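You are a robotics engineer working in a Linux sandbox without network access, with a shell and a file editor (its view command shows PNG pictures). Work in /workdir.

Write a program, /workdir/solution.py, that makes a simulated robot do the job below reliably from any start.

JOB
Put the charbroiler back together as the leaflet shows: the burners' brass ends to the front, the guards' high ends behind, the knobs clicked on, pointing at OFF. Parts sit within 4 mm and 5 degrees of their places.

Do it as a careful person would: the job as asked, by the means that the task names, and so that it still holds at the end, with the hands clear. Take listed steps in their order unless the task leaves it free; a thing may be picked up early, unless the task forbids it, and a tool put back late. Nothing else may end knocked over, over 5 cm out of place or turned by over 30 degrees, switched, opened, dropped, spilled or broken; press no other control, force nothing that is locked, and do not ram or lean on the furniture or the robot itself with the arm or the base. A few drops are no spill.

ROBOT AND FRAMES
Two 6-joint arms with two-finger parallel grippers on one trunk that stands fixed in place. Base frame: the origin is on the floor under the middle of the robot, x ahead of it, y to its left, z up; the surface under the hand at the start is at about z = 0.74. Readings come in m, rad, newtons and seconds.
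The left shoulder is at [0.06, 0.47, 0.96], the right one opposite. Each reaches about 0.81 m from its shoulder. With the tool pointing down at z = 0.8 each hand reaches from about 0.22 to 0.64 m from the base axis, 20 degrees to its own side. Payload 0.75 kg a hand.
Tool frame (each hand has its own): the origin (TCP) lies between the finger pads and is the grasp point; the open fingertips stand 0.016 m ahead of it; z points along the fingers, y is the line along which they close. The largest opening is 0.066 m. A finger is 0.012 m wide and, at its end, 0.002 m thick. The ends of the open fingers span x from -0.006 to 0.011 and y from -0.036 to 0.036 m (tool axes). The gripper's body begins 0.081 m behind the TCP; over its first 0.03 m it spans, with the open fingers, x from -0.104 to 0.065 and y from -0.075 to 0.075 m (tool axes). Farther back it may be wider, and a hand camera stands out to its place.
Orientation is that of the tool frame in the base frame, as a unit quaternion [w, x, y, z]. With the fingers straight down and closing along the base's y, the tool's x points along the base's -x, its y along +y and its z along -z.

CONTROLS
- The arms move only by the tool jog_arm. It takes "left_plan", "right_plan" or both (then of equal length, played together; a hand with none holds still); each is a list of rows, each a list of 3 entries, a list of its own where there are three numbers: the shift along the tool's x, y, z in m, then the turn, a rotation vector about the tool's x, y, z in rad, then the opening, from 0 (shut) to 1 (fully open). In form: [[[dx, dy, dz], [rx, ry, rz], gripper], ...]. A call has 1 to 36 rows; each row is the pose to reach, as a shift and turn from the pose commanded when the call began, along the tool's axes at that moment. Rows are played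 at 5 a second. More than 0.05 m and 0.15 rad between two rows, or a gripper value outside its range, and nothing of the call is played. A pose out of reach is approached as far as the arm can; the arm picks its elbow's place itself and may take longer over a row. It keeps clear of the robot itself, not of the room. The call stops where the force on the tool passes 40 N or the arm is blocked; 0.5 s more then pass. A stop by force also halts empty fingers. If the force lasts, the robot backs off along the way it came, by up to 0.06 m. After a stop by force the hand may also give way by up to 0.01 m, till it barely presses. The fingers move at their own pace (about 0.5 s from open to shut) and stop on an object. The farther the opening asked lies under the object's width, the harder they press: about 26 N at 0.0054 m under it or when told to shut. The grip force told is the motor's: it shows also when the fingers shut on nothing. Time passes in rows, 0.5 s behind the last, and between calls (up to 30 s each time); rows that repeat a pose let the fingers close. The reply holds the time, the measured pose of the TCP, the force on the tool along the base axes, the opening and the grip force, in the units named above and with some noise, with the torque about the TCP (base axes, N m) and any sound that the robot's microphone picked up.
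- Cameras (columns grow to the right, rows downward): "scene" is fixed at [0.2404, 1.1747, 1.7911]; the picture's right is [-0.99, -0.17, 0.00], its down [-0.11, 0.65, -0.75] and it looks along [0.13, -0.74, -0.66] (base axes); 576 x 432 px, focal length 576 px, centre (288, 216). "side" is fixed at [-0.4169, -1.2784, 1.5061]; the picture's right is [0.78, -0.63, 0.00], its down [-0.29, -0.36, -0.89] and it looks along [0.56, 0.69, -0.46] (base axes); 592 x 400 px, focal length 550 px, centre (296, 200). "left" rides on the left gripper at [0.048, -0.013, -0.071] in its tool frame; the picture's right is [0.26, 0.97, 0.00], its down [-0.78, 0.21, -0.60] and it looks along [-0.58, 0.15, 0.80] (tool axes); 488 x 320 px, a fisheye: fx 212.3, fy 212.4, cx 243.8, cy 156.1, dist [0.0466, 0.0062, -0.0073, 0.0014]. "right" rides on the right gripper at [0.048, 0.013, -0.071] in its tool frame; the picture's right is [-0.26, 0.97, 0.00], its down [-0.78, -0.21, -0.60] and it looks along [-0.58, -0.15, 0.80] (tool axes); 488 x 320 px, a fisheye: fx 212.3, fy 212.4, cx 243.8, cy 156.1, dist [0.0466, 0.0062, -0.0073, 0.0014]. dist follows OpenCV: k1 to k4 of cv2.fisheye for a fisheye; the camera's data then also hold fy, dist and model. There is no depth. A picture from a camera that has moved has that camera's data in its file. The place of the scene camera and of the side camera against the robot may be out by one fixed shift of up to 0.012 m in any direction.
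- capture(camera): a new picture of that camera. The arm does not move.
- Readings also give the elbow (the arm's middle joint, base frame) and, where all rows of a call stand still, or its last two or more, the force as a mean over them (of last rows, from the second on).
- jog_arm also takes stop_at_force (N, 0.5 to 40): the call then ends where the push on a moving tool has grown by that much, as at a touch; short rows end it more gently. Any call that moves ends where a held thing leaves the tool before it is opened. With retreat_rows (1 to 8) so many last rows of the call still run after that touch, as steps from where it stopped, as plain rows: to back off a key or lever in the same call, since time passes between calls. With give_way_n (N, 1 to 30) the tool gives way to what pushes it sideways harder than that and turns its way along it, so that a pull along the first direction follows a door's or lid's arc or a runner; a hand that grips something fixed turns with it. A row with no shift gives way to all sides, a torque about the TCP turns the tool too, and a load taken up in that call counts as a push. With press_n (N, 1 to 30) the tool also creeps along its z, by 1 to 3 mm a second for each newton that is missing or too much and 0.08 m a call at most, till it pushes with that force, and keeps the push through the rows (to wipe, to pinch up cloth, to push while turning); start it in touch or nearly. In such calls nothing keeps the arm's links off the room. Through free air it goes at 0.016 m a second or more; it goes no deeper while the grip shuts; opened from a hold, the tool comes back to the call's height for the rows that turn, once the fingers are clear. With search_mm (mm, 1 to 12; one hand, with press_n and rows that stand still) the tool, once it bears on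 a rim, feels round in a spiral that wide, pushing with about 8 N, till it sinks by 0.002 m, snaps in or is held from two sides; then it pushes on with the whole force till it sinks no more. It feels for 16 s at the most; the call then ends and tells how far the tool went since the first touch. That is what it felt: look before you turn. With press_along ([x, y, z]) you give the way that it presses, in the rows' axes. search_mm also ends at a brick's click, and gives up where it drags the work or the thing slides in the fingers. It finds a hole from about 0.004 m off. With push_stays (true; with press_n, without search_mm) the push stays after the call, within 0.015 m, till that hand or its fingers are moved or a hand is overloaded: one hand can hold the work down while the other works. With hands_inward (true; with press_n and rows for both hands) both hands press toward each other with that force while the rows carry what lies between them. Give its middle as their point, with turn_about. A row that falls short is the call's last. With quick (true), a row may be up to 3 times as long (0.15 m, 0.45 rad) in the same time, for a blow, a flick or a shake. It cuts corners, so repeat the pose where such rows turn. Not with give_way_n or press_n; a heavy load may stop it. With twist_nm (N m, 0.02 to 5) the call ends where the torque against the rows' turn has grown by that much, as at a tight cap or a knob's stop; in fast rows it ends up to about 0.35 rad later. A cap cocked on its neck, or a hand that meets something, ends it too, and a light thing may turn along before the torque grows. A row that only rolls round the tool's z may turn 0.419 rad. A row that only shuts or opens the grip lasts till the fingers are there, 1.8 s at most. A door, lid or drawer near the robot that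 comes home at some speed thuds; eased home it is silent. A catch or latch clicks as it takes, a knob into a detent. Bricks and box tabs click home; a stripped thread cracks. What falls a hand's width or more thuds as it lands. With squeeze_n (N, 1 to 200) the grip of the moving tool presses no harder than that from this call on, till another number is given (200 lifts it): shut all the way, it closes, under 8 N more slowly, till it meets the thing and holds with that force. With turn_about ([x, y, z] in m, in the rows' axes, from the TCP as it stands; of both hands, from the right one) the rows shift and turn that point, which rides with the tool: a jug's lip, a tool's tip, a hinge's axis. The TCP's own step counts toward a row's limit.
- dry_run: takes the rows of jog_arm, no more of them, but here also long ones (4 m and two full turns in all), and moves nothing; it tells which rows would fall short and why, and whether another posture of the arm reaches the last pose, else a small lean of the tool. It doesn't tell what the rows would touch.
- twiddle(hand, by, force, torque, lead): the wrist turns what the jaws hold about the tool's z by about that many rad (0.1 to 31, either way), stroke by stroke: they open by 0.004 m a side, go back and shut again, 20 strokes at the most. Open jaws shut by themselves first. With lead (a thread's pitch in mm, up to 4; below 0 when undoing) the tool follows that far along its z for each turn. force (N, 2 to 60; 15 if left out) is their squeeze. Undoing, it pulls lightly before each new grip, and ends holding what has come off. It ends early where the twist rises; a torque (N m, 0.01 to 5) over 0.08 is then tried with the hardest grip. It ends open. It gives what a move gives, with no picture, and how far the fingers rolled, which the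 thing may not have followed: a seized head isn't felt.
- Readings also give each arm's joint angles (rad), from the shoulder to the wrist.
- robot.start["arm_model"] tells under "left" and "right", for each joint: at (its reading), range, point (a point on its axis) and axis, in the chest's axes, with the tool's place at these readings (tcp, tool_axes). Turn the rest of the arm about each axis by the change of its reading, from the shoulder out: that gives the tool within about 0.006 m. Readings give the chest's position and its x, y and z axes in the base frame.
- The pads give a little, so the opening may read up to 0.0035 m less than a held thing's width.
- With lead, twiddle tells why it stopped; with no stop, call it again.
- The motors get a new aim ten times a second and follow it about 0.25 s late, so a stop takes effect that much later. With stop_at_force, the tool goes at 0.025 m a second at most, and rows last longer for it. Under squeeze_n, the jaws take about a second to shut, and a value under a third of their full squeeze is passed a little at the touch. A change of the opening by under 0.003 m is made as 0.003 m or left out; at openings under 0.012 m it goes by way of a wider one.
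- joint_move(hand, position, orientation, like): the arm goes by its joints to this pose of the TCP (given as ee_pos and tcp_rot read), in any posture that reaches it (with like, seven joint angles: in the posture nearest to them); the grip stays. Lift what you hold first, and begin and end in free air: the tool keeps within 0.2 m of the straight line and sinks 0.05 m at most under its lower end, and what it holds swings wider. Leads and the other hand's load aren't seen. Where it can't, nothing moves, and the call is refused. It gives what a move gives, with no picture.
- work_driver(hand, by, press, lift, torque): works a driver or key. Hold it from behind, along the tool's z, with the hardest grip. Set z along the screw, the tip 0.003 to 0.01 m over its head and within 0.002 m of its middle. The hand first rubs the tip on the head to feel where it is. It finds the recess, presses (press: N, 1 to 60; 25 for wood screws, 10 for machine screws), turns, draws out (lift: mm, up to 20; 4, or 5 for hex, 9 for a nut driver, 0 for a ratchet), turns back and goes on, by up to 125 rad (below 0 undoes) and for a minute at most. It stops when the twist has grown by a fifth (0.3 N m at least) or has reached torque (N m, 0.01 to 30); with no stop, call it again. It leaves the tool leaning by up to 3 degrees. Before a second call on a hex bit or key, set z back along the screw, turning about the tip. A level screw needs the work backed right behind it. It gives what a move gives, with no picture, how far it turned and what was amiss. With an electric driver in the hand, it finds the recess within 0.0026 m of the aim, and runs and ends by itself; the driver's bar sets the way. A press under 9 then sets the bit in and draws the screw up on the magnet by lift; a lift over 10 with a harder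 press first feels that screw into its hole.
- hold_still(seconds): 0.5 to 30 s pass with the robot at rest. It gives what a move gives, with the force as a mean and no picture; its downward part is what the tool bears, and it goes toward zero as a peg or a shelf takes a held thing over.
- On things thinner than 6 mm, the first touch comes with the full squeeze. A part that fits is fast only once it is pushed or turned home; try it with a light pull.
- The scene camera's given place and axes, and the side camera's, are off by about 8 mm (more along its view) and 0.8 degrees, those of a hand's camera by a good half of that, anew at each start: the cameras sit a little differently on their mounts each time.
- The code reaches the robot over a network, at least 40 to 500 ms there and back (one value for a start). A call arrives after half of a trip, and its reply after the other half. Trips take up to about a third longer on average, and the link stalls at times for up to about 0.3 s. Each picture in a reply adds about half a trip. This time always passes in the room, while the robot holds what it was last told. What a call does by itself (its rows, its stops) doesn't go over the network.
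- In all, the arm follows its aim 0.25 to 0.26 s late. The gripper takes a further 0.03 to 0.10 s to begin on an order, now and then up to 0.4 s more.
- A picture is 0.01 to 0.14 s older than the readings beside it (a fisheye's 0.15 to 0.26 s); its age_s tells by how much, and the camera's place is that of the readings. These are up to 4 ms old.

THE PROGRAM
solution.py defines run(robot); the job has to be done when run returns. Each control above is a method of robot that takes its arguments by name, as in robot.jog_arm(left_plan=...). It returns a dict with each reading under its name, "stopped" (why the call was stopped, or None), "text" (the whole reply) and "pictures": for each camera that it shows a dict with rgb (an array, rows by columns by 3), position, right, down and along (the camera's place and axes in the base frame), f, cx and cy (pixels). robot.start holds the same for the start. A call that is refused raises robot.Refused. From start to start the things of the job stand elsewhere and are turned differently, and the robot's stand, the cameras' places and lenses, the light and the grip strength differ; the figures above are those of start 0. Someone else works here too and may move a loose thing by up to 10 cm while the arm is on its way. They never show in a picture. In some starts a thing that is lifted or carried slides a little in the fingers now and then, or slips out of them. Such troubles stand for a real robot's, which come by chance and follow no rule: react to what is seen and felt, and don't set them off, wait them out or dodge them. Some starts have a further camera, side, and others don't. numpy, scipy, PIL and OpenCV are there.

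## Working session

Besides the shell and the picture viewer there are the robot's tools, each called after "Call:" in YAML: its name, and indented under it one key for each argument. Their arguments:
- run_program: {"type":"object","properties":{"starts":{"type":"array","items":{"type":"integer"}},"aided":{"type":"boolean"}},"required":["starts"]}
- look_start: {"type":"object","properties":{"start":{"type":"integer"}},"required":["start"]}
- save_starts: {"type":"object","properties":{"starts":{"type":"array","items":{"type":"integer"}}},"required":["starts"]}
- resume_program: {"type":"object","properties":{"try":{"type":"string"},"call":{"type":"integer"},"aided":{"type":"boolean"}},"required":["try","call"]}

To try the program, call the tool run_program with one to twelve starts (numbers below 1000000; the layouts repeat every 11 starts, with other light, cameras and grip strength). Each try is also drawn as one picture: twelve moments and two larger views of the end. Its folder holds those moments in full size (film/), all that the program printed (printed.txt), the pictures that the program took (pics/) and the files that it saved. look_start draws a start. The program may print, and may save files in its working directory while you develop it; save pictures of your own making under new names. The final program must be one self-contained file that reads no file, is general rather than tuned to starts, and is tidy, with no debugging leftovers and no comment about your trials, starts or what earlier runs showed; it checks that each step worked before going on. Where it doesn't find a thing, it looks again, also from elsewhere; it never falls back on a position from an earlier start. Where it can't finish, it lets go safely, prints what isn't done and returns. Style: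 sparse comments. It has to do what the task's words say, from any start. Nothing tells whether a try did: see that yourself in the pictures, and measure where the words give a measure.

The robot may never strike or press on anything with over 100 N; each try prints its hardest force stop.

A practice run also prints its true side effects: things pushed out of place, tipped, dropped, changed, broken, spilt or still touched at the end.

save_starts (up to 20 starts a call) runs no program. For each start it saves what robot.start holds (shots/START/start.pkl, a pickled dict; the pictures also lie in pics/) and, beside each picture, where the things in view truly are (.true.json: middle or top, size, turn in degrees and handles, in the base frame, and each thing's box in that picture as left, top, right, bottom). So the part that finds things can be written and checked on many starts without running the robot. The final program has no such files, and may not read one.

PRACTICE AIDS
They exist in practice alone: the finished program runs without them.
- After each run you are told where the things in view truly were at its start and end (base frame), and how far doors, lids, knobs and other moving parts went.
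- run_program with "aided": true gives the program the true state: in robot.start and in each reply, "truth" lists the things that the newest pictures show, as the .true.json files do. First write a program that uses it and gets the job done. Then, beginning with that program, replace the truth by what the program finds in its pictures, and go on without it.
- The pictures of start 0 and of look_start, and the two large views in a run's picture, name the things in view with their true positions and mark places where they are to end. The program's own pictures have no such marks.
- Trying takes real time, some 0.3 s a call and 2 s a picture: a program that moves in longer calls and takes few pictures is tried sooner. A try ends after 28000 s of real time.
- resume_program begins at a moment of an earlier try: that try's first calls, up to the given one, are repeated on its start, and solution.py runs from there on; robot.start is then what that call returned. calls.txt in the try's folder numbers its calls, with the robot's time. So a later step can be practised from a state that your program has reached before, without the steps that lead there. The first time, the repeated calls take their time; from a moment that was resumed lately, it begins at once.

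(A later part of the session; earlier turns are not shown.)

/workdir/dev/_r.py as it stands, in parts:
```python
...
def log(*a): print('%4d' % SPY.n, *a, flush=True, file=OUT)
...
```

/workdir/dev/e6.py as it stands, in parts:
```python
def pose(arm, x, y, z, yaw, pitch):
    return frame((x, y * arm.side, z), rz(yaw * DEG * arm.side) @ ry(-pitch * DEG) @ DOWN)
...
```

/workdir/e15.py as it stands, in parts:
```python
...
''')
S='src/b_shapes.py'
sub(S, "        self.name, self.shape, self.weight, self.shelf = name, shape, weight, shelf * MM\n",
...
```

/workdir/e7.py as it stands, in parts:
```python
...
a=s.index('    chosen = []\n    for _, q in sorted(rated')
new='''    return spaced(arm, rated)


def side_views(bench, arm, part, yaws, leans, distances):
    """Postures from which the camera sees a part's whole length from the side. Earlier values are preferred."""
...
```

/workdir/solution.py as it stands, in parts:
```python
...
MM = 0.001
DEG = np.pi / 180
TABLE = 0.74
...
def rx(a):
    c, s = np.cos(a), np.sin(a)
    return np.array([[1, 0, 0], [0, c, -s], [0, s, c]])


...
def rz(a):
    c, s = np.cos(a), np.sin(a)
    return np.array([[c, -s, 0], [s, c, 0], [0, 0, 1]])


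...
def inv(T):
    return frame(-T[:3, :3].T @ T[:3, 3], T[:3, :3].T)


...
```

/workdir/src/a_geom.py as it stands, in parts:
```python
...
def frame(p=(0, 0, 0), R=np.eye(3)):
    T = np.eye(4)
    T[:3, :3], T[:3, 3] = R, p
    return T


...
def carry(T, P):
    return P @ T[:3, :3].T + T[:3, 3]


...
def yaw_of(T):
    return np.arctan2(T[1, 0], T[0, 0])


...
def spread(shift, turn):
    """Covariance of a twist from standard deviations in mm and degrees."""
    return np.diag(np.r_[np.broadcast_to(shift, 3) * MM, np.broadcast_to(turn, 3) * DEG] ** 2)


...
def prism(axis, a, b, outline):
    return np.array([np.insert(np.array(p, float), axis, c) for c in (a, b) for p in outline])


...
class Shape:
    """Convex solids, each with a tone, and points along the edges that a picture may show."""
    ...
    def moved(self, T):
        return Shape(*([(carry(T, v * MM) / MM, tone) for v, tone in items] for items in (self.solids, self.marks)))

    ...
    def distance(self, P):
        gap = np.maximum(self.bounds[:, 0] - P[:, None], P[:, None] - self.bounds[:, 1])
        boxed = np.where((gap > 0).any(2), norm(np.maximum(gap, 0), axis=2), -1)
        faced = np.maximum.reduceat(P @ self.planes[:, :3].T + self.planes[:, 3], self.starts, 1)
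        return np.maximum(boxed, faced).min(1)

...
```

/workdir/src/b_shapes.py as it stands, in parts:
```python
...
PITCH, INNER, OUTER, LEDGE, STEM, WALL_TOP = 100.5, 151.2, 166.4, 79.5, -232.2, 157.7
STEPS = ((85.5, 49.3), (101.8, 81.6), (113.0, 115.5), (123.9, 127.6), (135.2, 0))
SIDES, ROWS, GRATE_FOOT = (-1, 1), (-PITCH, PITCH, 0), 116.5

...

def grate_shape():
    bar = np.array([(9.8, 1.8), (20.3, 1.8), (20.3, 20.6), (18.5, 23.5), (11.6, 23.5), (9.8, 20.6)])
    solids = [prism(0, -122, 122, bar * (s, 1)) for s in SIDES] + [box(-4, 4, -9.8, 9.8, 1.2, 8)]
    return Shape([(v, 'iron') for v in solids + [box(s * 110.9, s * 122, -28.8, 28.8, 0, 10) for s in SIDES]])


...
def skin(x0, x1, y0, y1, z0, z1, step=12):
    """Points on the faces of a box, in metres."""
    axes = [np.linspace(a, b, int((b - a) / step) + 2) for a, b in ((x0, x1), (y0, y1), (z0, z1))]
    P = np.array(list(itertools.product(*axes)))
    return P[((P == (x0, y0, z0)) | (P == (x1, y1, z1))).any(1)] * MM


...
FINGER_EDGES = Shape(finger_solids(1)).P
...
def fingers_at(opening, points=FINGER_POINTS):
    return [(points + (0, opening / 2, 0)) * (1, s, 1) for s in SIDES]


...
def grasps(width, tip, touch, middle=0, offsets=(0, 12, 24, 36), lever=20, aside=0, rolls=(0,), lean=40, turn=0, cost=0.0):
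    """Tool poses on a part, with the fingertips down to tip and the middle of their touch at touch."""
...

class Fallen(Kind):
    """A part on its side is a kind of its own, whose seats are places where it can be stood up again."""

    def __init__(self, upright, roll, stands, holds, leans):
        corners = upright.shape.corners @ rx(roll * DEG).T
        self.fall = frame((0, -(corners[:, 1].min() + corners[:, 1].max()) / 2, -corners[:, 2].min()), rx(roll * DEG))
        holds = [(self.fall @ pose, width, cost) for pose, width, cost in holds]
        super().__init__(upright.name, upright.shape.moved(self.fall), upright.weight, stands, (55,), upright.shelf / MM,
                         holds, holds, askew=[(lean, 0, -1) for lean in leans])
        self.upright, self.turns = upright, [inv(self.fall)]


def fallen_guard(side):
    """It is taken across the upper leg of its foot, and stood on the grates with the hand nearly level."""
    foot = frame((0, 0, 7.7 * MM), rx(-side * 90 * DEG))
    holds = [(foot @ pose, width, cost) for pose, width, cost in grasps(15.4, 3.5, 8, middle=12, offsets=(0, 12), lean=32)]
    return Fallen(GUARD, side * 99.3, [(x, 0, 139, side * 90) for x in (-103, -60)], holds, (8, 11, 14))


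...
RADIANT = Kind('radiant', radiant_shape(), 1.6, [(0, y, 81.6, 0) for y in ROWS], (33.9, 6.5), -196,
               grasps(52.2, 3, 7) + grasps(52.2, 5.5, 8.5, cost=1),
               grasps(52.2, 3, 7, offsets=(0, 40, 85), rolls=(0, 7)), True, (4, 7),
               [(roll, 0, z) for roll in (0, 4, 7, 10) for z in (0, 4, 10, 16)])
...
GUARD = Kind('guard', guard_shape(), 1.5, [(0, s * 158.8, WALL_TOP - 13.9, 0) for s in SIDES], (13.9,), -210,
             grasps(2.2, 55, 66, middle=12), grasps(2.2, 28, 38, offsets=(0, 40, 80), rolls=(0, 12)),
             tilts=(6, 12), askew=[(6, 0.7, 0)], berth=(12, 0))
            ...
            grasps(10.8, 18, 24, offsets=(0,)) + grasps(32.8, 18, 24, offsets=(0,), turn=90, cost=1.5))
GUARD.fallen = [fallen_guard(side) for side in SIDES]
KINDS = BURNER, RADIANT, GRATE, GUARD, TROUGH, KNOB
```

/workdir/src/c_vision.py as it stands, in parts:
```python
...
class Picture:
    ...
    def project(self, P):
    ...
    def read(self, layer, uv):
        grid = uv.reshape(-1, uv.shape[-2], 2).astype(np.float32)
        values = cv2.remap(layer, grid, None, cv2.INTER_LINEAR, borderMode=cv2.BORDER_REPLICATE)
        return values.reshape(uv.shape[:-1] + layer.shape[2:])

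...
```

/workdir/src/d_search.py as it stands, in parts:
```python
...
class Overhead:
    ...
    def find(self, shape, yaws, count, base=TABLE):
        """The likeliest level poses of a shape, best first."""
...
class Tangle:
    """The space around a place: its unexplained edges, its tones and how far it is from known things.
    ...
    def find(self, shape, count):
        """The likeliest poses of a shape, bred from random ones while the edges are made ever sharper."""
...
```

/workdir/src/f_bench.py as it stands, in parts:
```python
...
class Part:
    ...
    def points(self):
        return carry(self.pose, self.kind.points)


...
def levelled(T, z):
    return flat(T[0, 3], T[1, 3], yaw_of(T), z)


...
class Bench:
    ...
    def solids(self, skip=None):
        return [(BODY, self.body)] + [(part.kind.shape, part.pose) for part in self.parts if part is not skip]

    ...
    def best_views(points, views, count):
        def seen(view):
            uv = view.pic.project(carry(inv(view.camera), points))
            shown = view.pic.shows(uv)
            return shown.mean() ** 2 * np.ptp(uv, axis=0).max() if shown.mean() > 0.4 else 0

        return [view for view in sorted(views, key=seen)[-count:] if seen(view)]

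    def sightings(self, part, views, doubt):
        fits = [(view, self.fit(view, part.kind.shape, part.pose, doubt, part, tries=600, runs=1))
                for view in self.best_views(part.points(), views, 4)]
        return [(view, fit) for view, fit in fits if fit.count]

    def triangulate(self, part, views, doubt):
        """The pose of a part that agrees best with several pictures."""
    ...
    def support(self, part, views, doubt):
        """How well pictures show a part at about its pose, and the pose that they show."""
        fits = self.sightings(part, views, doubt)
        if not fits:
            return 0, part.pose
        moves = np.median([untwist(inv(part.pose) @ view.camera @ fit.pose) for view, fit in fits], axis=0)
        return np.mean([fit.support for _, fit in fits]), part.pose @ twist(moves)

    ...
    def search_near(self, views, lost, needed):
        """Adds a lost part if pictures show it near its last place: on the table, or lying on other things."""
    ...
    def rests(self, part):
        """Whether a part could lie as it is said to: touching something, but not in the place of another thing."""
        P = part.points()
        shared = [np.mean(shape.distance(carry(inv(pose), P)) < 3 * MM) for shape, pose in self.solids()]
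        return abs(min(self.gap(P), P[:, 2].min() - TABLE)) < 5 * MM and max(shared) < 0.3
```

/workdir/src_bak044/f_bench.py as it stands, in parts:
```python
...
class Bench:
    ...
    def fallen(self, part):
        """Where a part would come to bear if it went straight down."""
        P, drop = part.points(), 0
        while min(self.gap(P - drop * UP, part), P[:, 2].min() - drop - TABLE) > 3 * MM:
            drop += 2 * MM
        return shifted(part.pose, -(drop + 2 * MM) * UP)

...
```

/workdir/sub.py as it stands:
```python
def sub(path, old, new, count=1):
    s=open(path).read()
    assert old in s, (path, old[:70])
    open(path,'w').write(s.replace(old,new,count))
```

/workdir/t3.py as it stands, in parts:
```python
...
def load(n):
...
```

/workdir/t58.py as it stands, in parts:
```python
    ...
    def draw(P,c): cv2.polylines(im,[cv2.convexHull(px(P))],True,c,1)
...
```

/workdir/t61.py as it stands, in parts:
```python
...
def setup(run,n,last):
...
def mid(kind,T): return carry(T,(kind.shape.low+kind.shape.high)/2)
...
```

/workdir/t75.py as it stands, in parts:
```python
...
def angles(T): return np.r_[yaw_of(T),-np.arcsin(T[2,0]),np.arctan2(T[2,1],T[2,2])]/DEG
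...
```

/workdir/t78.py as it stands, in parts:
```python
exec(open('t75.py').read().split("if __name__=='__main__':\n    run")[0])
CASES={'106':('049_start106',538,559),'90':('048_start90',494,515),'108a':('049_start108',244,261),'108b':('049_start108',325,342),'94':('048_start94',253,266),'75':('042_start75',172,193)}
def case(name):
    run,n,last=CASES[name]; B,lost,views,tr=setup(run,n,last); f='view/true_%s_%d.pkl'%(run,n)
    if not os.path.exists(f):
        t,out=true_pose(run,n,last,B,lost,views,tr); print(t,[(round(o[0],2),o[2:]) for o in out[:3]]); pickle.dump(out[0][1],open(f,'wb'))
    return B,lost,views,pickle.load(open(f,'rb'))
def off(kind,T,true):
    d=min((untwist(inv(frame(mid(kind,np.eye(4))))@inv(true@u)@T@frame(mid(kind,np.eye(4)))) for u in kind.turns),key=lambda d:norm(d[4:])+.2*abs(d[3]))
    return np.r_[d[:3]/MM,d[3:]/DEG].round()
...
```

```bash
cd /workdir && cat > t79.py <<'E'
exec(open('t78.py').read().split("if __name__=='__main__':\n  for name")[0])
def refine(B,kind,T,views):
    p=Part(kind,T,False)
    for share in (1,.5):
        p.pose=B.triangulate(p,views,share**2*spread((7,4,4),(8,2,2)))
    s,p.pose=B.support(p,views,spread(1.5,.8))
    return s,p.pose,B.rests(p)
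if __name__=='__main__':
  for name in sys.argv[1:]:
    B,lost,views,true=case(name); kind=lost.kind; near=lost.pose[:3,3]; print('==',name,mid(kind,true)/MM,angles(true), 'true %.2f'%refine(B,kind,true,views)[0])
    f='view/tangle_%s.pkl'%name
    if not os.path.exists(f):
        V=B.best_views(near+skin(-90,90,-90,90,0,0,30),views,7); G=Tangle([(v.pic,v.camera) for v in V],B.solids(),near); pickle.dump(G.find(kind.shape,30),open(f,'wb'))
    F=pickle.load(open(f,'rb')); t=time.time()
    R=[(*refine(B,kind,T,views),k) for k,T in enumerate(F[:16])]
    print('%.0fs'%(time.time()-t))
    for s,T,ok,k in sorted(R,key=lambda r:-r[0])[:4]: print('  %.2f'%s,k,ok,off(kind,T,true))
    best=max(R,key=lambda r:r[0])[1]; m=frame(mid(kind,np.eye(4))); t=time.time()
    R=[(*refine(B,kind,best@m@frame(R=rx(a*DEG))@inv(m),views),a) for a in range(0,360,24)]
    print('rolls %.0fs'%(time.time()-t))
    for s,T,ok,k in sorted(R,key=lambda r:-r[0])[:4]: print('  %.2f'%s,k,ok,off(kind,T,true))
E
export OMP_NUM_THREADS=1; (timeout 280 python3 t79.py 106 108a 94 > view/o1.txt 2>&1 &  timeout 280 python3 t79.py 90 108b 75 > view/o2.txt 2>&1; wait); cat view/o1.txt view/o2.txt
```

```text
== 106 [541.  -55.5 862.8] [ -7.8  15.9 -41.2] true 0.48
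12s
  0.40 11 True [   5.   -1.  -11. -142.   -2.   -1.]
  0.38 9 True [   4.   -3.  -12. -145.    1.    0.]
  0.38 7 True [ -3.  -4.  -8. 141.  -1.  -0.]
  0.38 15 False [  3.  12.  -0. 146.   4.  -1.]
rolls 11s
  0.47 144 True [-0. -0. -0. -0. -0.  0.]
  0.44 120 False [ 2. -8. -5. -2. -0.  0.]
  0.42 0 True [   7.   -2.  -12. -142.   -0.   -0.]
  0.41 312 True [  0.  -2.  -1. 178.   2.   1.]
== 108a [503.7 294.6 769.9] [ -4.2  -9.7 149. ] true 0.59
5s
  0.66 8 False [  1.   2.   4. -17.   1.   0.]
  0.65 2 True [  1.   3.  -0. -18.   0.   0.]
  0.65 9 False [-0. -2.  4. 18. -0.  0.]
  0.64 3 True [-1. -3. -2. 18. -1.  0.]
rolls 5s
  0.68 0 False [  1.   0.   9. -16.   2.   1.]
  0.61 24 False [ 0. -3.  3.  0.  1.  1.]
  0.57 336 True [  0.   6. -12. -39.  -2.  -2.]
  0.57 168 False [ -0. -11.  -2. 140.   1.  -1.]
{'name': 'flame radiant', 'centre': [0.346, 0.32, 0.752], 'size': [0.052, 0.222, 0.027], 'yaw': 155.0, 'tilt': 150, 'foot_top_z': [0.727, 0.776]} [(np.float64(0.38), (0, -150, 30.0, True)), (np.float64(0.38), (0, -150, 30.0, True)), (np.float64(0.37), (0, 150, 30.0, True))]
== 94 [335.5 324.6 749.2] [  65.4    0.4 -149.3] true 0.47
6s
  0.64 12 False [ 12. -13. -12.  82.   2.  -8.]
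  0.61 4 True [ -1.  -3. -16. -91.   0.  -0.]
  0.61 0 True [ -1.  -2. -15. -91.  -0.  -0.]
  0.61 7 True [  1.   3. -16.  91.   0.  -0.]
rolls 5s
  0.64 0 False [ 12. -12. -12.  81.   2.  -8.]
  0.62 192 False [ 13.  -2. -15. -92.  12.   2.]
  0.62 24 False [  6. -12.  -8.  87.   2. -12.]
  0.62 336 False [  5. -15. -14.  83.   3. -16.]
== 90 [542.9   6.  847.2] [-159.4  -24.2   43.9] true 0.51
15s
  0.51 6 True [ 0.  0. -0.  1. -0.  0.]
  0.51 0 True [ 0.  1.  1.  1. -0. -0.]
  0.50 14 True [-0. -1.  1. -1. -0.  0.]
  0.50 11 True [-1. -3.  2. -1. -1. -0.]
rolls 12s
  0.51 0 True [ 0.  0.  0.  0. -0. -0.]
  0.51 336 True [ 0. -0.  0. -1. -0. -0.]
  0.48 24 True [-0.  1. -0.  3. -0.  0.]
  0.45 168 True [  3.   0.   0. 177.  -1.  -1.]
== 108b [493.8 261.4 768.8] [  -5.9   -9.2 -148.5] true 0.60
6s
  0.65 6 False [  2.  -3.  16. -11.   2.   2.]
  0.65 15 False [  2.  -3.  16. -11.   2.   2.]
  0.63 14 False [  1.  -2.  13. -11.   2.   1.]
  0.60 4 False [ -0.  -0.  10. -13.   0.   0.]
rolls 5s
  0.68 48 False [ 2. -8. 14. 36.  5. -0.]
  0.66 24 False [ 2. -6. 12. 21.  3.  0.]
  0.65 0 False [  2.  -4.  17. -11.   2.   1.]
  0.64 288 False [  3. -15.  19. -95.   1.   1.]
{'name': 'tube burner', 'centre': [0.365, 0.029, 0.812], 'size': [0.024, 0.2, 0.024], 'yaw': -180.0, 'tilt': 180, 'foot_top_z': [0.8, 0.824]} [(np.float64(0.66), (0, 180, np.float64(-1.9), False)), (np.float64(0.66), (0, 180, np.float64(-1.9), False)), (np.float64(0.66), (0, -180, np.float64(-1.9), False))]
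== 75 [367.2  29.7 810.1] [ 90.2   0.6 178.9] true 0.66
6s
  0.43 1 False [ 1. -2. -6. 86.  4. -7.]
  0.40 4 False [  20. -201.   38.  105.    1.   -1.]
  0.40 11 True [ -27. -204.   50.   -0. -147.  103.]
  0.39 9 True [  58. -203.   49.   -0. -107. -145.]
rolls 5s
  0.65 168 False [  1.  -0.  -1. -90.   2.   1.]
  0.65 192 False [  1.  -0.  -1. -90.   2.   1.]
  0.65 264 False [ 1. -0. -1. -1.  2. -1.]
  0.64 288 False [ 1. -0. -1. -1.  2. -1.]
```

```bash
cd /workdir && cat src/c_vision.py
```

```text
# ---------------------------------------------------------------- fitting models to pictures

class Picture:
    def __init__(self, data):
        self.rgb = data['rgb'].astype(np.float32)
        self.grey = self.rgb.mean(2)
        self.focal = np.array([data['f'], data.get('fy', data['f'])])
        self.centre = np.array([data['cx'], data['cy']])
        self.dist = data['dist'] if data.get('model') == 'fisheye' else None
        axes = Rotation.from_matrix(np.array([data['right'], data['down'], data['along']]).T).as_matrix()
        self.pose = frame(data['position'], axes)
        self.free = np.zeros(self.grey.shape, np.uint8)
        self.free[2:-2, 2:-2] = 1
        if self.dist is not None:
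            v, u = np.indices(self.grey.shape)
            self.free[np.hypot(u - self.centre[0], v - self.centre[1]) > 0.485 * self.grey.shape[1]] = 0
        fine = np.abs(self.grey - cv2.GaussianBlur(self.grey, (0, 0), 1.5))
        self.layers = None
        self.noise = 1.5 * np.median(fine[self.free > 0]) + 0.2

    def project(self, P):
        if self.dist is None:
            return P[..., :2] / np.maximum(P[..., 2:], 1e-3) * self.focal + self.centre
        r = np.maximum(np.hypot(P[..., 0], P[..., 1]), 1e-9)
        a = np.minimum(np.arctan2(r, P[..., 2]), 1.5)
        k, a2 = self.dist, a * a
        scale = a * (1 + a2 * (k[0] + a2 * (k[1] + a2 * (k[2] + a2 * k[3])))) / r
        return P[..., :2] * scale[..., None] * self.focal + self.centre

    def tones(self):
        """Per pixel: log brightness, and how dark and how warm it is beside the pale table."""
        if self.layers is None:
            smooth = cv2.GaussianBlur(self.rgb, (0, 0), 0.7) + 4
            grey = smooth.mean(2)
            hue = (smooth[..., 0] - smooth[..., 2]) / grey
            pale, unclipped = np.percentile(grey[self.free > 0], 70), (self.free > 0) & (smooth.max(2) < 250)
            neutral = np.median(hue[unclipped & (grey >= np.percentile(grey[unclipped], 70))])
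            dark = np.clip((0.6 - grey / pale) / 0.25, 0, 1)
            coloured = np.clip(np.minimum((grey / pale - 0.2) / 0.1, (250 - smooth.min(2)) / 15), 0, 1)
            glare = np.clip((grey - max(240, 1.15 * pale)) / 12, 0, 1)
            warm = np.maximum(np.clip((hue - neutral - 0.08) / 0.15, 0, 1) * coloured, glare)
            self.layers = np.dstack([np.log(grey), dark * (1 - warm), warm]).astype(np.float32)
        return self.layers

    def hide(self, P, margin):
        """Takes what lies behind points (in the camera's frame) out of the picture."""
        outline = cv2.convexHull(np.clip(self.project(P), -2000, 2000).astype(np.int32))
        cv2.fillConvexPoly(self.free, outline, 0)
        cv2.polylines(self.free, [outline], True, 0, 2 * margin)

    def read(self, layer, uv):
        grid = uv.reshape(-1, uv.shape[-2], 2).astype(np.float32)
        values = cv2.remap(layer, grid, None, cv2.INTER_LINEAR, borderMode=cv2.BORDER_REPLICATE)
        return values.reshape(uv.shape[:-1] + layer.shape[2:])

    def shows(self, uv):
        u, v = np.clip(np.rint(uv), 0, np.array(self.free.shape[::-1]) - 1).astype(int).reshape(-1, 2).T
        return self.free[v, u].reshape(uv.shape[:-1]) > 0


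class Edges:
    """The edges of a shape that a picture should show at pose T (shape to camera)."""

    def __init__(self, pic, shape, T, others=(), backlit=False, spacing=3.0):
        self.pic, self.shape = pic, shape
        eye = inv(T)[:3, 3]
        uv = pic.project(carry(T, shape.P))
        sight = eye - shape.P
        one, two = (shape.n1 * sight).sum(1) > 0, (shape.n2 * sight).sum(1) > 0
        facing = np.select([shape.kind == shape.ROUND, shape.kind == shape.MARK], [one != two, two], one | two)
        i = np.flatnonzero(facing & pic.shows(uv))
        cells = np.c_[shape.edge[i], uv[i] // spacing].astype(np.int64) @ (1 << 24, 1 << 12, 1)
        i = i[np.sort(np.unique(cells, return_index=True)[1])]
        lifted = shape.P[i] + shape.out[i] * 0.4 * MM
        hidden, backed = shape.crossed(lifted, eye) if len(i) else (np.zeros(0, bool),) * 2
        for other, pose in others:
            if len(i):
                into = inv(pose) @ T
                before, behind = other.crossed(carry(into, lifted), inv(pose)[:3, 3])
                hidden, backed = hidden | before, backed | behind
        rim = (one != two)[i] & ~backed & np.isin(shape.kind[i], (shape.CREASE, shape.ROUND))
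        keep = ~hidden & (rim | (not shape.outline_only))
        self.index, self.rim = i[keep], rim[keep]
        i = self.index
        kind, tone = shape.kind[i], shape.tone[i]
        self.sign = np.where(kind == shape.MARK, np.where(tone == 'white', -1, 1), self.rim & (tone == 'iron') & backlit)
        self.outward = np.where((kind == shape.MARK)[:, None], shape.n1[i], shape.out[i])
        self.edge = np.unique(shape.edge[i], return_inverse=True)[1]
        self.place(T)

    def __len__(self):
        return len(self.index)

    def place(self, T):
        P, R = self.shape.P[self.index], T[:3, :3]
        X = carry(T, P)
        self.uv = self.pic.project(X)
        slope = (self.pic.project(X[:, None] + 1e-5 * R.T) - self.uv[:, None]) / 1e-5
        self.along = unit(np.einsum('nk,nkc->nc', self.shape.T[self.index], slope))
        across = self.along[:, ::-1] * (1, -1)
        flip = np.einsum('nk,nkc,nc->n', self.outward, slope, across) < 0
        self.across = np.where(flip[:, None], -across, across)
        g = np.einsum('nkc,nc->nk', slope, self.across)
        self.J = np.c_[g, np.cross(P, g)]

    def evidence(self, reach, step):
        """Edge strength across each point, for offsets from -reach to reach pixels."""
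        pad = int(round(3 / step))
        offsets = np.arange(-int(reach / step) - pad, int(reach / step) + pad + 1) * step
        line = self.uv[:, None] + self.across[:, None] * offsets[:, None]
        band = line[:, None] + self.along[:, None, None] * np.arange(-3, 3.1, 1.5)[:, None, None]
        values = self.pic.read(self.pic.rgb, band).mean(1)
        first = gaussian_filter1d(values, 0.8 / step, axis=1, order=1) / step
        second = gaussian_filter1d(values - values.mean(1, keepdims=True), 1.0 / step, axis=1, order=2) / step ** 2
        strength = np.sqrt((first ** 2 + 1.5 * second ** 2).mean(2))
        signed = np.maximum(first.mean(2) * self.sign[:, None], 0)
        level = gaussian_filter1d(values.mean(2), 2 / step, axis=1)
        floor = 0.35 * self.pic.noise + 0.008 * level
        strength = np.where(self.sign[:, None] != 0, signed, strength)
        floor = np.where(self.sign[:, None] != 0, floor + 0.04 * level, floor)
        inner = slice(pad, -pad)
        return offsets[inner], strength[:, inner], floor[:, inner], self.pic.shows(line)[:, inner]

    def match(self, window):
        """Offset of the likeliest edge near each point, and how clear it is (0 to 1)."""
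        d, s, floor, shown = self.evidence(2.5 * window + 0.5, 0.5)
        peak = (s[:, 1:-1] >= s[:, :-2]) & (s[:, 1:-1] > s[:, 2:]) & shown[:, 1:-1]
        clear = (s ** 2 / (s ** 2 + 4 * floor ** 2))[:, 1:-1] * peak
        k = (clear * np.sqrt(s[:, 1:-1]) * np.exp(-0.5 * (d[1:-1] / window) ** 2)).argmax(1)
        n = np.arange(len(k))
        a, b, c = s[n, k], s[n, k + 1], s[n, k + 2]
        return d[k + 1] + np.clip(0.25 * (c - a) / np.maximum(2 * b - a - c, 1e-6), -0.25, 0.25), clear[n, k]

    def weights(self, offset, clear, window):
        """Inverse variances; the points of one edge share its error."""
        w = clear / (1 + (offset / window) ** 2) ** 2
        bias = 0.25 ** 2 + (0.2 * MM * norm(self.J[:, :3], axis=1)) ** 2
        return w / (0.7 ** 2 + np.bincount(self.edge, clear)[self.edge] * bias / 2)

    def search(self, cov, rng, tries):
        """Twists within the covariance that lay the edges best on those of the picture."""
        root = np.linalg.cholesky(cov + 1e-14 * np.eye(6))
        A = self.J @ root
        reach = int(np.clip(3 * np.percentile(norm(A, axis=1), 80), 5, 45))
        _, s, floor, shown = self.evidence(reach, 1.0)
        table = s ** 2 / (s ** 2 + 9 * floor ** 2) * np.clip(s / gaussian_filter1d(s + 1e-3, 2.5, axis=1), 0, 1.6)
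        table = (table - gaussian_filter1d(table, 6, axis=1)) * shown
        weight = 1 / np.sqrt(1 + np.bincount(self.edge)[self.edge] / 8)
        table = np.pad(table * weight[:, None], ((0, 0), (1, 1))).astype(np.float32)
        pick = rng.permutation(len(A))[:400]
        A, table = A[pick].astype(np.float32), table[pick]
        rows = np.arange(len(A)) * table.shape[1]
        gain = 60 / weight[pick].sum()
        sharp = A.T @ A / len(A)
        z = (rng.standard_normal((tries, 6)) * 1.2).astype(np.float32)
        z[0] = 0
        for blur, keep in ((2.5, 60), (1.6, 40), (1.0, 20), (0.6, 10), (0.6, 10)):
            soft = gaussian_filter1d(table, blur, axis=1).ravel() * max(blur, 1)
            columns = np.clip(z @ A.T + (reach + 1.5), 0, 2 * reach + 2).astype(np.int32)
            score = gain * soft[columns + rows].sum(1) - 0.5 * (z ** 2).sum(1)
            order = np.argsort(-score)
            best = []
            while len(order) and len(best) < keep:
                best.append(z[order[0]])
                gap = z[order] - best[-1]
                order = order[((gap @ sharp) * gap).sum(1) > (0.8 * blur) ** 2]
            best = np.array(best)
            jitter = np.linalg.cholesky(np.linalg.inv(sharp / (0.45 * blur) ** 2 + 2 * np.eye(6)))
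            z = np.vstack([best] * 60)
            z[len(best):] += rng.standard_normal((len(z) - len(best), 6)) @ jitter.T
        return best @ root.T


class Fit:
    """Pose of a shape in the camera's frame, from a guess with a covariance in the shape's own axes."""

    def __init__(self, pic, shape, guess, cov, others=(), backlit=False, tries=3000, runs=2):
        self.pose, self.cov, self.info = guess, cov, np.zeros((6, 6))
        self.count = self.support = self.rim_support = 0
        self.surprise, self.merit = 0.0, -np.inf
        self.pull = np.zeros(6)
        edges = Edges(pic, shape, guess, others, backlit)
        if len(edges) < 12:
            return
        starts = edges.search(cov, np.random.default_rng(0), tries)[:runs] if tries else np.zeros((1, 6))
        prior = np.linalg.inv(cov + 1e-14 * np.eye(6))
        for start in starts:
            T = guess @ twist(start)
            edges = Edges(pic, shape, T, others, backlit)
            if len(edges) < 12:
                continue
            for window in (2.0, 1.4, 1.0, 1.0):
                offset, clear = edges.match(window)
                away = untwist(inv(guess) @ T)
                step = np.zeros(6)
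                for _ in range(4):
                    w = edges.weights(offset - edges.J @ step, clear, window)
                    info = edges.J.T @ (edges.J * w[:, None])
                    step = np.linalg.solve(info + prior, edges.J.T @ (w * offset) - prior @ away)
                T = T @ twist(step)
                left = offset - edges.J @ step
                edges.place(T)
            away = untwist(inv(guess) @ T)
            hit = clear * np.exp(-0.5 * (left / 0.8) ** 2)
            share = 1 / np.sqrt(1 + np.bincount(edges.edge)[edges.edge] / 8)
            support = hit @ share / share.sum()
            merit = 80 * support - 0.5 * away @ prior @ away
            if merit > self.merit:
                self.pose, self.info, self.cov = T, info, np.linalg.inv(info + prior)
                self.count, self.support, self.merit = len(edges), support, merit
                self.rim_support = hit[edges.rim].mean() if edges.rim.any() else 0
                self.surprise, self.pull = away @ prior @ away, prior @ away
                self.edges, self.hit = edges, hit
```

```bash
cd /workdir && sed -n 60,178p src/a_geom.py && cat > t80.py <<'E'
exec(open('t78.py').read().split("if __name__=='__main__':\n  for name")[0])
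ims=[]
for name in ('94','108a','108b'):
    B,lost,views,true=case(name); p=Part(lost.kind,true,False)
    for v in B.best_views(p.points(),views,4)[-2:]:
        uv=v.pic.project(carry(inv(v.camera),p.points())); c=uv.mean(0).astype(int); x0,y0=np.clip(c-(110,80),0,(488-220,320-160))
        ims.append(cv2.resize(v.pic.rgb[y0:y0+160,x0:x0+220,::-1].astype(np.uint8),None,fx=2.5,fy=2.5,interpolation=cv2.INTER_CUBIC))
cv2.imwrite('view/a.png',np.vstack([np.hstack(ims[i:i+2]) for i in range(0,6,2)]))
E
timeout 200 python3 t80.py
```

```text
def twist(d):
    return frame(d[:3], rot(d[3:]))


def untwist(T):
    return np.r_[T[:3, 3], Rotation.from_matrix(T[:3, :3]).as_rotvec()]


def adjoint(T):
    R, (x, y, z) = T[:3, :3], T[:3, 3]
    return np.block([[R, np.array([[0, -z, y], [z, 0, -x], [-y, x, 0]]) @ R], [np.zeros((3, 3)), R]])


def carry(T, P):
    return P @ T[:3, :3].T + T[:3, 3]


def unit(v):
    return v / np.maximum(norm(v, axis=-1, keepdims=True), 1e-12)


def yaw_of(T):
    return np.arctan2(T[1, 0], T[0, 0])


def wrap(a):
    return (a + np.pi) % (2 * np.pi) - np.pi


def spread(shift, turn):
    """Covariance of a twist from standard deviations in mm and degrees."""
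    return np.diag(np.r_[np.broadcast_to(shift, 3) * MM, np.broadcast_to(turn, 3) * DEG] ** 2)


# ---------------------------------------------------------------- solid models (given in mm)

def box(x0, x1, y0, y1, z0, z1):
    return np.array(list(itertools.product((x0, x1), (y0, y1), (z0, z1))), float)


def prism(axis, a, b, outline):
    return np.array([np.insert(np.array(p, float), axis, c) for c in (a, b) for p in outline])


def circle(u, v, r, n=20):
    return [(u + r * np.cos(a), v + r * np.sin(a)) for a in (np.arange(n) + 0.5) * 2 * np.pi / n]


class Shape:
    """Convex solids, each with a tone, and points along the edges that a picture may show."""
    CREASE, HOLLOW, ROUND, MARK = range(4)

    def __init__(self, solids, marks=(), step=2 * MM, outline_only=False):
        self.solids, self.marks, self.outline_only = solids, marks, outline_only
        self.corners = np.vstack([v for v, _ in solids] + [m[0] for m in marks]) * MM
        self.low, self.high = self.corners.min(0), self.corners.max(0)
        self.bounds = np.array([[v.min(0), v.max(0)] for v, _ in solids]) * MM
        self.tones = [tone for _, tone in solids]
        planes, edges, first = [], [], 0
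        for v, tone in solids:
            hull = ConvexHull(v * MM)
            eq = hull.equations
            planes.append(eq[np.unique(eq.round(4) + 0.0, axis=0, return_index=True)[1]])
            for f, others in enumerate(hull.neighbors):
                for g in others[others > f]:
                    bend = eq[f, :3] @ eq[g, :3]
                    if bend < 0.999:
                        a, b = np.intersect1d(hull.simplices[f], hull.simplices[g]) + first
                        edges.append((a, b, eq[f, :3], eq[g, :3], self.ROUND if bend > 0.9 else self.CREASE, tone))
            first += len(v)
        for v, tone in marks:
            up = unit(np.cross(v[1] - v[0], v[2] - v[1]))
            for k in range(len(v)):
                out = unit(np.cross(v[(k + 1) % len(v)] - v[k], up))
                edges.append((first + k, first + (k + 1) % len(v), out, up, self.MARK, tone))
            first += len(v)
        self.planes = np.vstack(planes)
        self.starts = np.cumsum([0] + [len(p) for p in planes[:-1]])
        a, b, n1, n2, kind, tone = (np.array(c) for c in zip(*edges))
        count = np.maximum(norm(self.corners[b] - self.corners[a], axis=1) // step, 1).astype(int)
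        e = np.repeat(np.arange(len(a)), count)
        share = np.concatenate([(np.arange(n) + 0.5) / n for n in count])
        P = self.corners[a[e]] + share[:, None] * (self.corners[b[e]] - self.corners[a[e]])
        out, side = unit(n1 + n2)[e], unit(n1 - n2)[e]
        beyond, one, two = (self.depth(P + 0.4 * MM * d) < 0 for d in (out, side, -side))
        kind = kind[e]
        mark, hollow = kind == self.MARK, beyond & (one != two) & (kind == self.CREASE)
        keep = mark | hollow | ~(beyond | one | two) | ((kind == self.ROUND) & ~beyond)
        kind[hollow] = self.HOLLOW
        out = np.where(hollow[:, None], np.where(one[:, None], -side, side), out)
        self.edge, self.share, self.ends = e[keep], share[keep], (a[e][keep], b[e][keep])
        self.P, self.out, self.kind, self.tone = P[keep], out[keep], kind[keep], tone[e][keep]
        self.n1, self.n2 = n1[e][keep], n2[e][keep]
        self.T = unit(self.corners[self.ends[1]] - self.corners[self.ends[0]])

    def moved(self, T):
        return Shape(*([(carry(T, v * MM) / MM, tone) for v, tone in items] for items in (self.solids, self.marks)))

    def depth(self, P):
        """How far points lie outside the nearest face plane; below zero inside."""
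        return np.maximum.reduceat(P @ self.planes[:, :3].T + self.planes[:, 3], self.starts, 1).min(1)

    def distance(self, P):
        gap = np.maximum(self.bounds[:, 0] - P[:, None], P[:, None] - self.bounds[:, 1])
        boxed = np.where((gap > 0).any(2), norm(np.maximum(gap, 0), axis=2), -1)
        faced = np.maximum.reduceat(P @ self.planes[:, :3].T + self.planes[:, 3], self.starts, 1)
        return np.maximum(boxed, faced).min(1)

    def crossed(self, P, eye):
        """Whether the sight line through each point meets a solid before it, and behind it."""
        height = (P @ self.planes[:, :3].T + self.planes[:, 3]).astype(np.float32)
        rate = ((eye - P) @ self.planes[:, :3].T).astype(np.float32)
        rate[np.abs(rate) < 1e-9] = 1e-9
        t = -height / rate
        enter = np.maximum.reduceat(np.where(rate < 0, t, -np.inf), self.starts, 1)
        leave = np.minimum.reduceat(np.where(rate > 0, t, np.inf), self.starts, 1)
        hit = enter < leave
        return (hit & (leave > 0) & (enter < 1)).any(1), (hit & (leave <= 0)).any(1)
```

View /workdir/view/a.png

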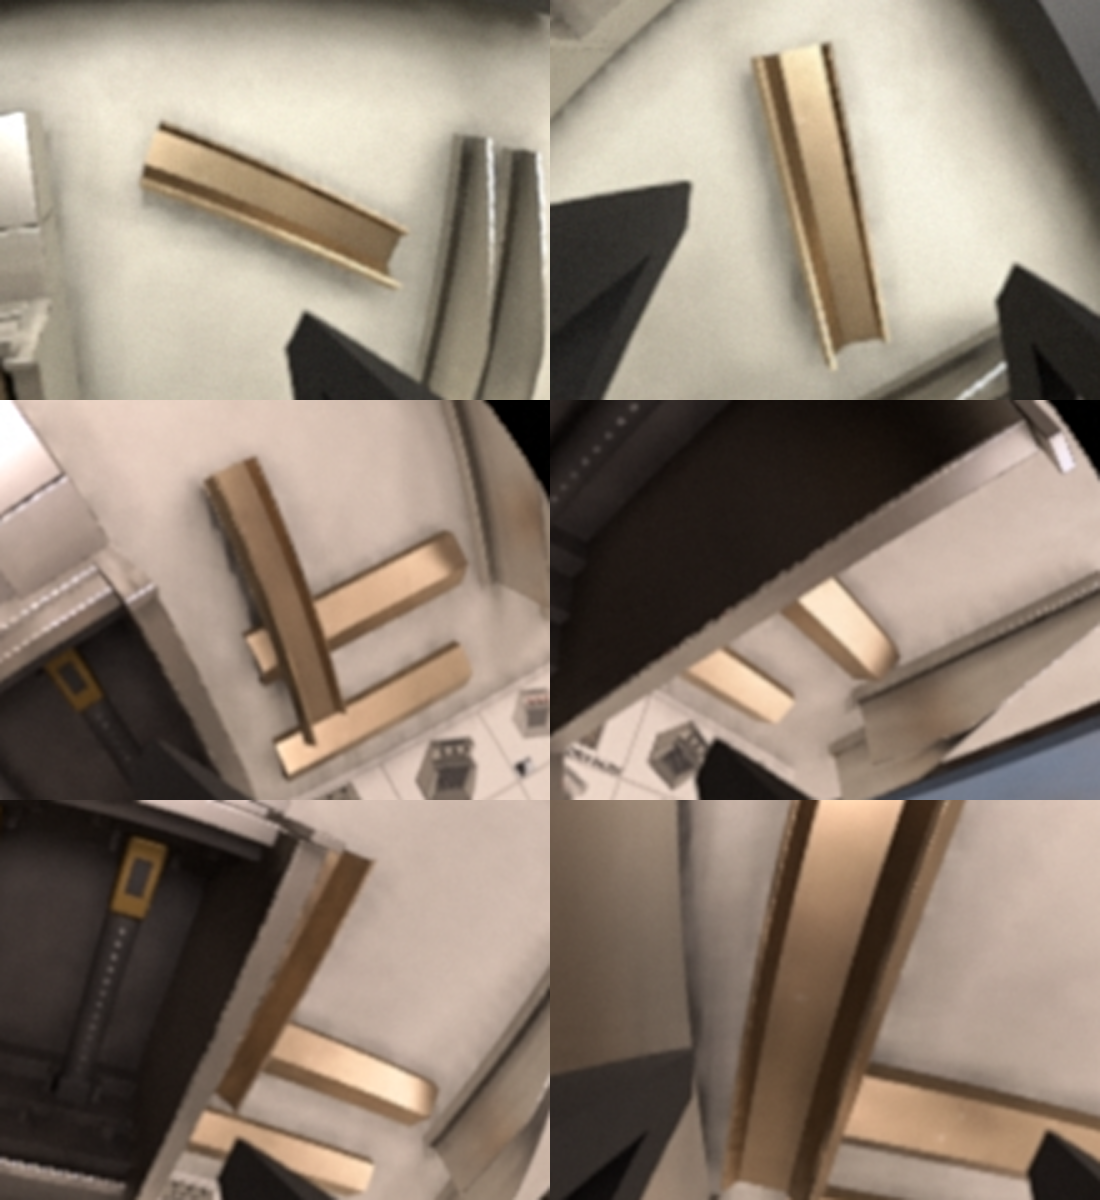

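```bash
cd /workdir && cp -r src src_bak050 && cat > e1.py <<'E'
from sub import sub
p='src/b_shapes.py'
sub(p,'''def grate_shape():''','''def radiant_sheet():
    skirt = np.array([(24.1, 0), (26.1, 0), (26.1, 10.3), (24.1, 10.3)])
    roof = np.array([(24.1, 10.3), (26.1, 10.3), (26.1, 11.4), (0, 26.9), (0, 24.6)])
    return Shape([(prism(0, -111, 111, plate * (s, 1)), 'copper') for plate in (skirt, roof) for s in SIDES])


def grate_shape():''')
sub(p,'''class Fallen(Kind):
    """A part on its side is a kind of its own, whose seats are places where it can be stood up again."""

    def __init__(self, upright, roll, stands, holds, leans):
        corners = upright.shape.corners @ rx(roll * DEG).T
        self.fall = frame((0, -(corners[:, 1].min() + corners[:, 1].max()) / 2, -corners[:, 2].min()), rx(roll * DEG))
        holds = [(self.fall @ pose, width, cost) for pose, width, cost in holds]
        super().__init__(upright.name, upright.shape.moved(self.fall), upright.weight, stands, (55,), upright.shelf / MM,
                         holds, holds, askew=[(lean, 0, -1) for lean in leans])
''','''class Fallen(Kind):
    """A part on its side or back is a kind of its own, whose seats are places where it can be stood up again."""

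    def __init__(self, upright, shape, roll, holds, stands=(), leans=(0,)):
        corners = shape.corners @ rx(roll * DEG).T
        self.fall = frame((0, -(corners[:, 1].min() + corners[:, 1].max()) / 2, -corners[:, 2].min()), rx(roll * DEG))
        holds = [(self.fall @ pose, width, cost) for pose, width, cost in holds]
        super().__init__(upright.name, shape.moved(self.fall), upright.weight, stands, (55,), upright.shelf / MM,
                         holds, holds, askew=[(lean, 0, -1) for lean in leans])
''')
sub(p,'''    return Fallen(GUARD, side * 99.3, [(x, 0, 139, side * 90) for x in (-103, -60)], holds, (8, 11, 14))
''','''    return Fallen(GUARD, GUARD.shape, side * 99.3, holds, [(x, 0, 139, side * 90) for x in (-103, -60)], (8, 11, 14))


def upturned_radiant():
    """It lies on one half of its roof, and is taken across its skirts near an end."""
    skirts = frame((0, 0, 11.4 * MM), rx(187 * DEG))
    holds = grasps(52.2, 5, 9, offsets=(RADIANT_END,), lever=np.inf, lean=32)
    return Fallen(RADIANT, radiant_sheet(), 149.3, [(skirts @ pose, width, cost) for pose, width, cost in holds])
''')
sub(p,'''GUARD.fallen = [fallen_guard(side) for side in SIDES]
''','''GUARD.fallen, RADIANT.fallen = [fallen_guard(side) for side in SIDES], [upturned_radiant()]
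''')
sub(p,'''SIDES, ROWS, GRATE_FOOT = (-1, 1), (-PITCH, PITCH, 0), 116.5''','''SIDES, ROWS, GRATE_FOOT, RADIANT_END = (-1, 1), (-PITCH, PITCH, 0), 116.5, 88''')
E
python3 e1.py && cat > t81.py <<'E'
exec(open('t61.py').read().split("if __name__=='__main__':\n    B,lost")[0])
U=RADIANT.fallen[0]
if sys.argv[1]=='g':
    print(np.bincount(U.shape.kind),U.shape.low/MM,U.shape.high/MM,len(U.grasps))
    for G in U.grasps[np.abs(U.grasps[:,0,2])<.01][:2]:
        print(G[:3,2],G[:3,1],[carry(G,f).min(0)/MM for f in fingers_at(.060,FINGER_EDGES)],[U.shape.distance(carry(G,f)).min()/MM for f in fingers_at(.0522,FINGER_EDGES)],[U.shape.distance(carry(G,f)).min()/MM for f in fingers_at(.06,FINGER_EDGES)])
    sys.exit()
for a in sys.argv[1:]:
    run,n=a.split(':'); n=int(n)
    L=open('runs/%s/log.txt'%run).read().split('\n'); last=next(int(l.split()[0]) for l in L if 'search near' in l and int(l.split()[0])>n)
    B,lost,views,tr=setup(run,n,last); R=[]
    if 'o' not in globals(): o=Bench.try_pose; osup=Bench.support; ost=Bench.search_table
    def tp(b,kind,guess,view,views):
        s,T=o(b,kind,guess,view,views); R.append((s,kind is U,mid(kind,T)/MM,np.r_[yaw_of(T),T[2,0],T[2,1]]/DEG)); return s,T
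    Bench.try_pose=tp; TS=[]
    def st(b,*a,**k):
        def sup(b,part,views,doubt):
            r=osup(b,part,views,doubt); TS.append((round(r[0],2),part.kind is U,(r[1][:2,3]/MM).round(),round(yaw_of(r[1])/DEG))); return r
        Bench.support=sup; ost(b,*a,**k); Bench.support=osup
    Bench.search_table=st
    k=len(B.parts); t=time.time(); B.search_near(views,lost,.45); print('==',a,'%.0fs'%(time.time()-t),[(p.kind is U,mid(p.kind,p.pose)/MM,p.level) for p in B.parts[k:]],'true',[(t[0]/MM,t[1]) for t in tr])
    for up in (True,False):
        print('   ',*[('%.2f'%r[0],*r[1:]) for r in sorted([r for r in R if r[1]==up],key=lambda r:-r[0])[:1]],'table',sorted([r for r in TS if r[1]==up],key=lambda r:-r[0])[:2])
E
export OMP_NUM_THREADS=1; python3 t81.py g; (timeout 280 python3 t81.py 048_start94:253 049_start108:244 035_start62:470 048_start98:244 > view/o1.txt 2>&1 &  timeout 280 python3 t81.py 048_start94:323 049_start108:325 048_start90:313 049_start105:214 > view/o2.txt 2>&1; wait); cat view/o1.txt view/o2.txt
```

```text
[1044  440] [-111.   -25.4    0. ] [111.   25.4  36.5] 36
[ 0.  -0.4 -0.9] [ 0.   0.9 -0.4] [array([-111.8,  -30.4,   30. ]), array([-111.8,   26.6,    5. ])] [np.float64(0.41480127486424184), np.float64(-0.8253940914584798)] [np.float64(4.285731266265399), np.float64(3.0025320354001677)]
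[ 0.  -0.4 -0.9] [-0.  -0.9  0.4] [array([-119.1,   26.6,    5. ]), array([-119.1,  -30.4,   30. ])] [np.float64(-0.8253940914584798), np.float64(0.41480127486424184)] [np.float64(3.002532035400164), np.float64(4.285731266265399)]
== 048_start94:253 25s [(False, array([345.4, 323.4, 753.4]), True)] true [(array([340.8, 321.4, 752. ]), 155.0)]
    ('0.00', True, array([317.4, 271. , 834.3]), array([66.4, 10.3,  3.8])) table [(np.float64(0.5), True, array([338., 324.]), 66)]
    ('0.37', False, array([366.5, 377.8, 807.7]), array([65.5,  0.9, -3.3])) table [(np.float64(0.53), False, array([343., 322.]), 66), (np.float64(0.5), False, array([345., 323.]), 65)]
== 049_start108:244 58s [(False, array([503.9, 288.7, 768.2]), False)] true [(array([503.1, 295.3, 771. ]), 80.0)]
    ('0.37', True, array([543.3,  75.5, 911.3]), array([91.3,  0.8, -0.9])) table []
    ('0.53', False, array([503.9, 288.7, 768.2]), array([176.2,  -9.6,  -2.2])) table [(np.float64(0.58), False, array([554., 375.]), 88), (np.float64(0.47), False, array([504., 296.]), 175)]
== 035_start62:470 34s [(False, array([562.6, 225.1, 753.4]), True)] true [(array([561.9, 224.5, 753. ]), -4.0)]
    ('0.42', True, array([524.2, 256.8, 804.7]), array([-96.6,   5.1,   0.9])) table []
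    ('0.68', False, array([562.6, 225.1, 753.4]), array([86.1,  0. ,  0. ])) table []
== 048_start98:244 33s [(False, array([476.7, 313.2, 753.4]), True)] true [(array([476.6, 312.3, 753. ]), -7.0)]
    ('0.28', True, array([507.4, 362.1, 810.4]), array([91.6,  5.8,  2.3])) table []
    ('0.74', False, array([476.7, 313.2, 753.4]), array([83.,  0.,  0.])) table []
== 048_start94:323 30s [(False, array([332.9, 328.9, 753.4]), True)] true [(array([328.8, 330.4, 752. ]), 156.0)]
    ('0.33', True, array([387.9, 458.8, 808.9]), array([-5.6,  3.3, 15.1])) table [(np.float64(0.51), True, array([325., 333.]), 66)]
    ('0.53', False, array([332.2, 329.7, 753.4]), array([66.3,  0. ,  0. ])) table [(np.float64(0.53), False, array([333., 329.]), 66), (np.float64(0.53), False, array([332., 330.]), 66)]
== 049_start108:325 48s [(True, array([491.8, 257.9, 773. ]), False)] true [(array([492.5, 261.1, 769. ]), 89.0)]
    ('0.69', True, array([491.8, 257.9, 773. ]), array([174.2,  -9.1,  -0.2])) table []
    ('0.46', False, array([494. , 265.1, 770.8]), array([174.1, -10. ,  -4.5])) table []
== 048_start90:313 44s [(False, array([377.5, -23. , 832.9]), True)] true [(array([378.3, -22.5, 833. ]), 1.0)]
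    ('0.48', True, array([409.2, -75.7, 895.7]), array([-86.3,  -6.5,  -3.9])) table []
    ('0.75', False, array([377.6, -23.1, 833.8]), array([90.2,  0.3,  0.1])) table []
== 049_start105:214 54s [(False, array([546.9, 297. , 753.4]), True)] true [(array([547.1, 297. , 753. ]), -1.0)]
    ('0.47', True, array([530.4, 300.6, 758.2]), array([-90.9,   0. ,   0. ])) table []
    ('0.70', False, array([546.9, 297. , 753.4]), array([88.7,  0. ,  0. ])) table []
```

```bash
cd /workdir && cat > t80.py <<'E'
exec(open('t78.py').read().split("if __name__=='__main__':\n  for name")[0])
U=RADIANT.fallen[0]; ims=[]
for name in sys.argv[1:]:
    B,lost,views,true=case(name)
    m=frame(mid(RADIANT,np.eye(4)))
    for kind,T in ((U,true@inv(U.fall)),(U,true@inv(U.fall)@frame(R=rz(np.pi))),(RADIANT,true@inv(U.fall))):
        p=Part(kind,T,name=='94')
        if name=='94': p.pose=levelled(T,TABLE); D=spread((8,5,.5),(.3,.3,2))
        else: D=spread((7,5,7),(3,3,3))
        for sh in (1,.5): p.pose=B.triangulate(p,views,sh**2*D)
        S=B.sightings(p,views,spread(1.5,.8)); print(name,kind is U,mid(kind,p.pose)/MM,angles(p.pose),[(f.count,round(f.support,2)) for v,f in S],'%.2f'%np.mean([f.support for v,f in S]))
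        row=[]
        for v,f in S[-3:]:
            im=draw(v.pic,[(f.edges,f.hit)],2.4); c=(f.edges.uv.mean(0)*2.4).astype(int); x0,y0=np.clip(c-(200,170),0,(im.shape[1]-400,im.shape[0]-340)); row.append(im[y0:y0+340,x0:x0+400])
        ims.append(np.hstack(row))
cv2.imwrite('view/a.png',np.vstack(ims[:3]))
E
timeout 200 python3 t80.py 94 108a 108b
```

```text
94 True [337.7 324.1 758.2] [65.5  0.  -0.1] [(350, np.float64(0.54)), (385, np.float64(0.53)), (394, np.float64(0.51)), (409, np.float64(0.54))] 0.53
94 True [330.5 327.4 758.2] [-115.    -0.1   -0.1] [(373, np.float64(0.44)), (378, np.float64(0.54)), (398, np.float64(0.4)), (397, np.float64(0.4))] 0.44
94 False [329.  328.2 753.1] [65.4 -0.1 -0. ] [(140, np.float64(0.45)), (190, np.float64(0.54)), (172, np.float64(0.42)), (169, np.float64(0.38))] 0.45
108a True [501.5 299.3 778.1] [ -4.  -10.6   2. ] [(351, np.float64(0.54)), (380, np.float64(0.59)), (311, np.float64(0.8)), (12, np.float64(0.74))] 0.67
108a True [502.2 300.1 773.6] [175.    8.7  -3.5] [(394, np.float64(0.39)), (296, np.float64(0.41)), (379, np.float64(0.44)), (92, np.float64(0.61))] 0.47
108a False [503.5 289.1 769.2] [ -4.  -10.1   0.5] [(154, np.float64(0.69)), (216, np.float64(0.31)), (197, np.float64(0.54))] 0.51
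108b True [491.4 257.9 773.3] [-5.9 -9.5 61.8] [(315, np.float64(0.6)), (287, np.float64(0.73)), (247, np.float64(0.74)), (517, np.float64(0.68))] 0.69
108b True [490.4 257.1 768.6] [173.6  11.4 -68.4] [(293, np.float64(0.62)), (195, np.float64(0.36)), (303, np.float64(0.43)), (265, np.float64(0.46))] 0.47
108b False [492.7 254.6 768.8] [ -6.1 -11.   65.3] [(172, np.float64(0.57)), (145, np.float64(0.56)), (104, np.float64(0.53)), (204, np.float64(0.71))] 0.59
```

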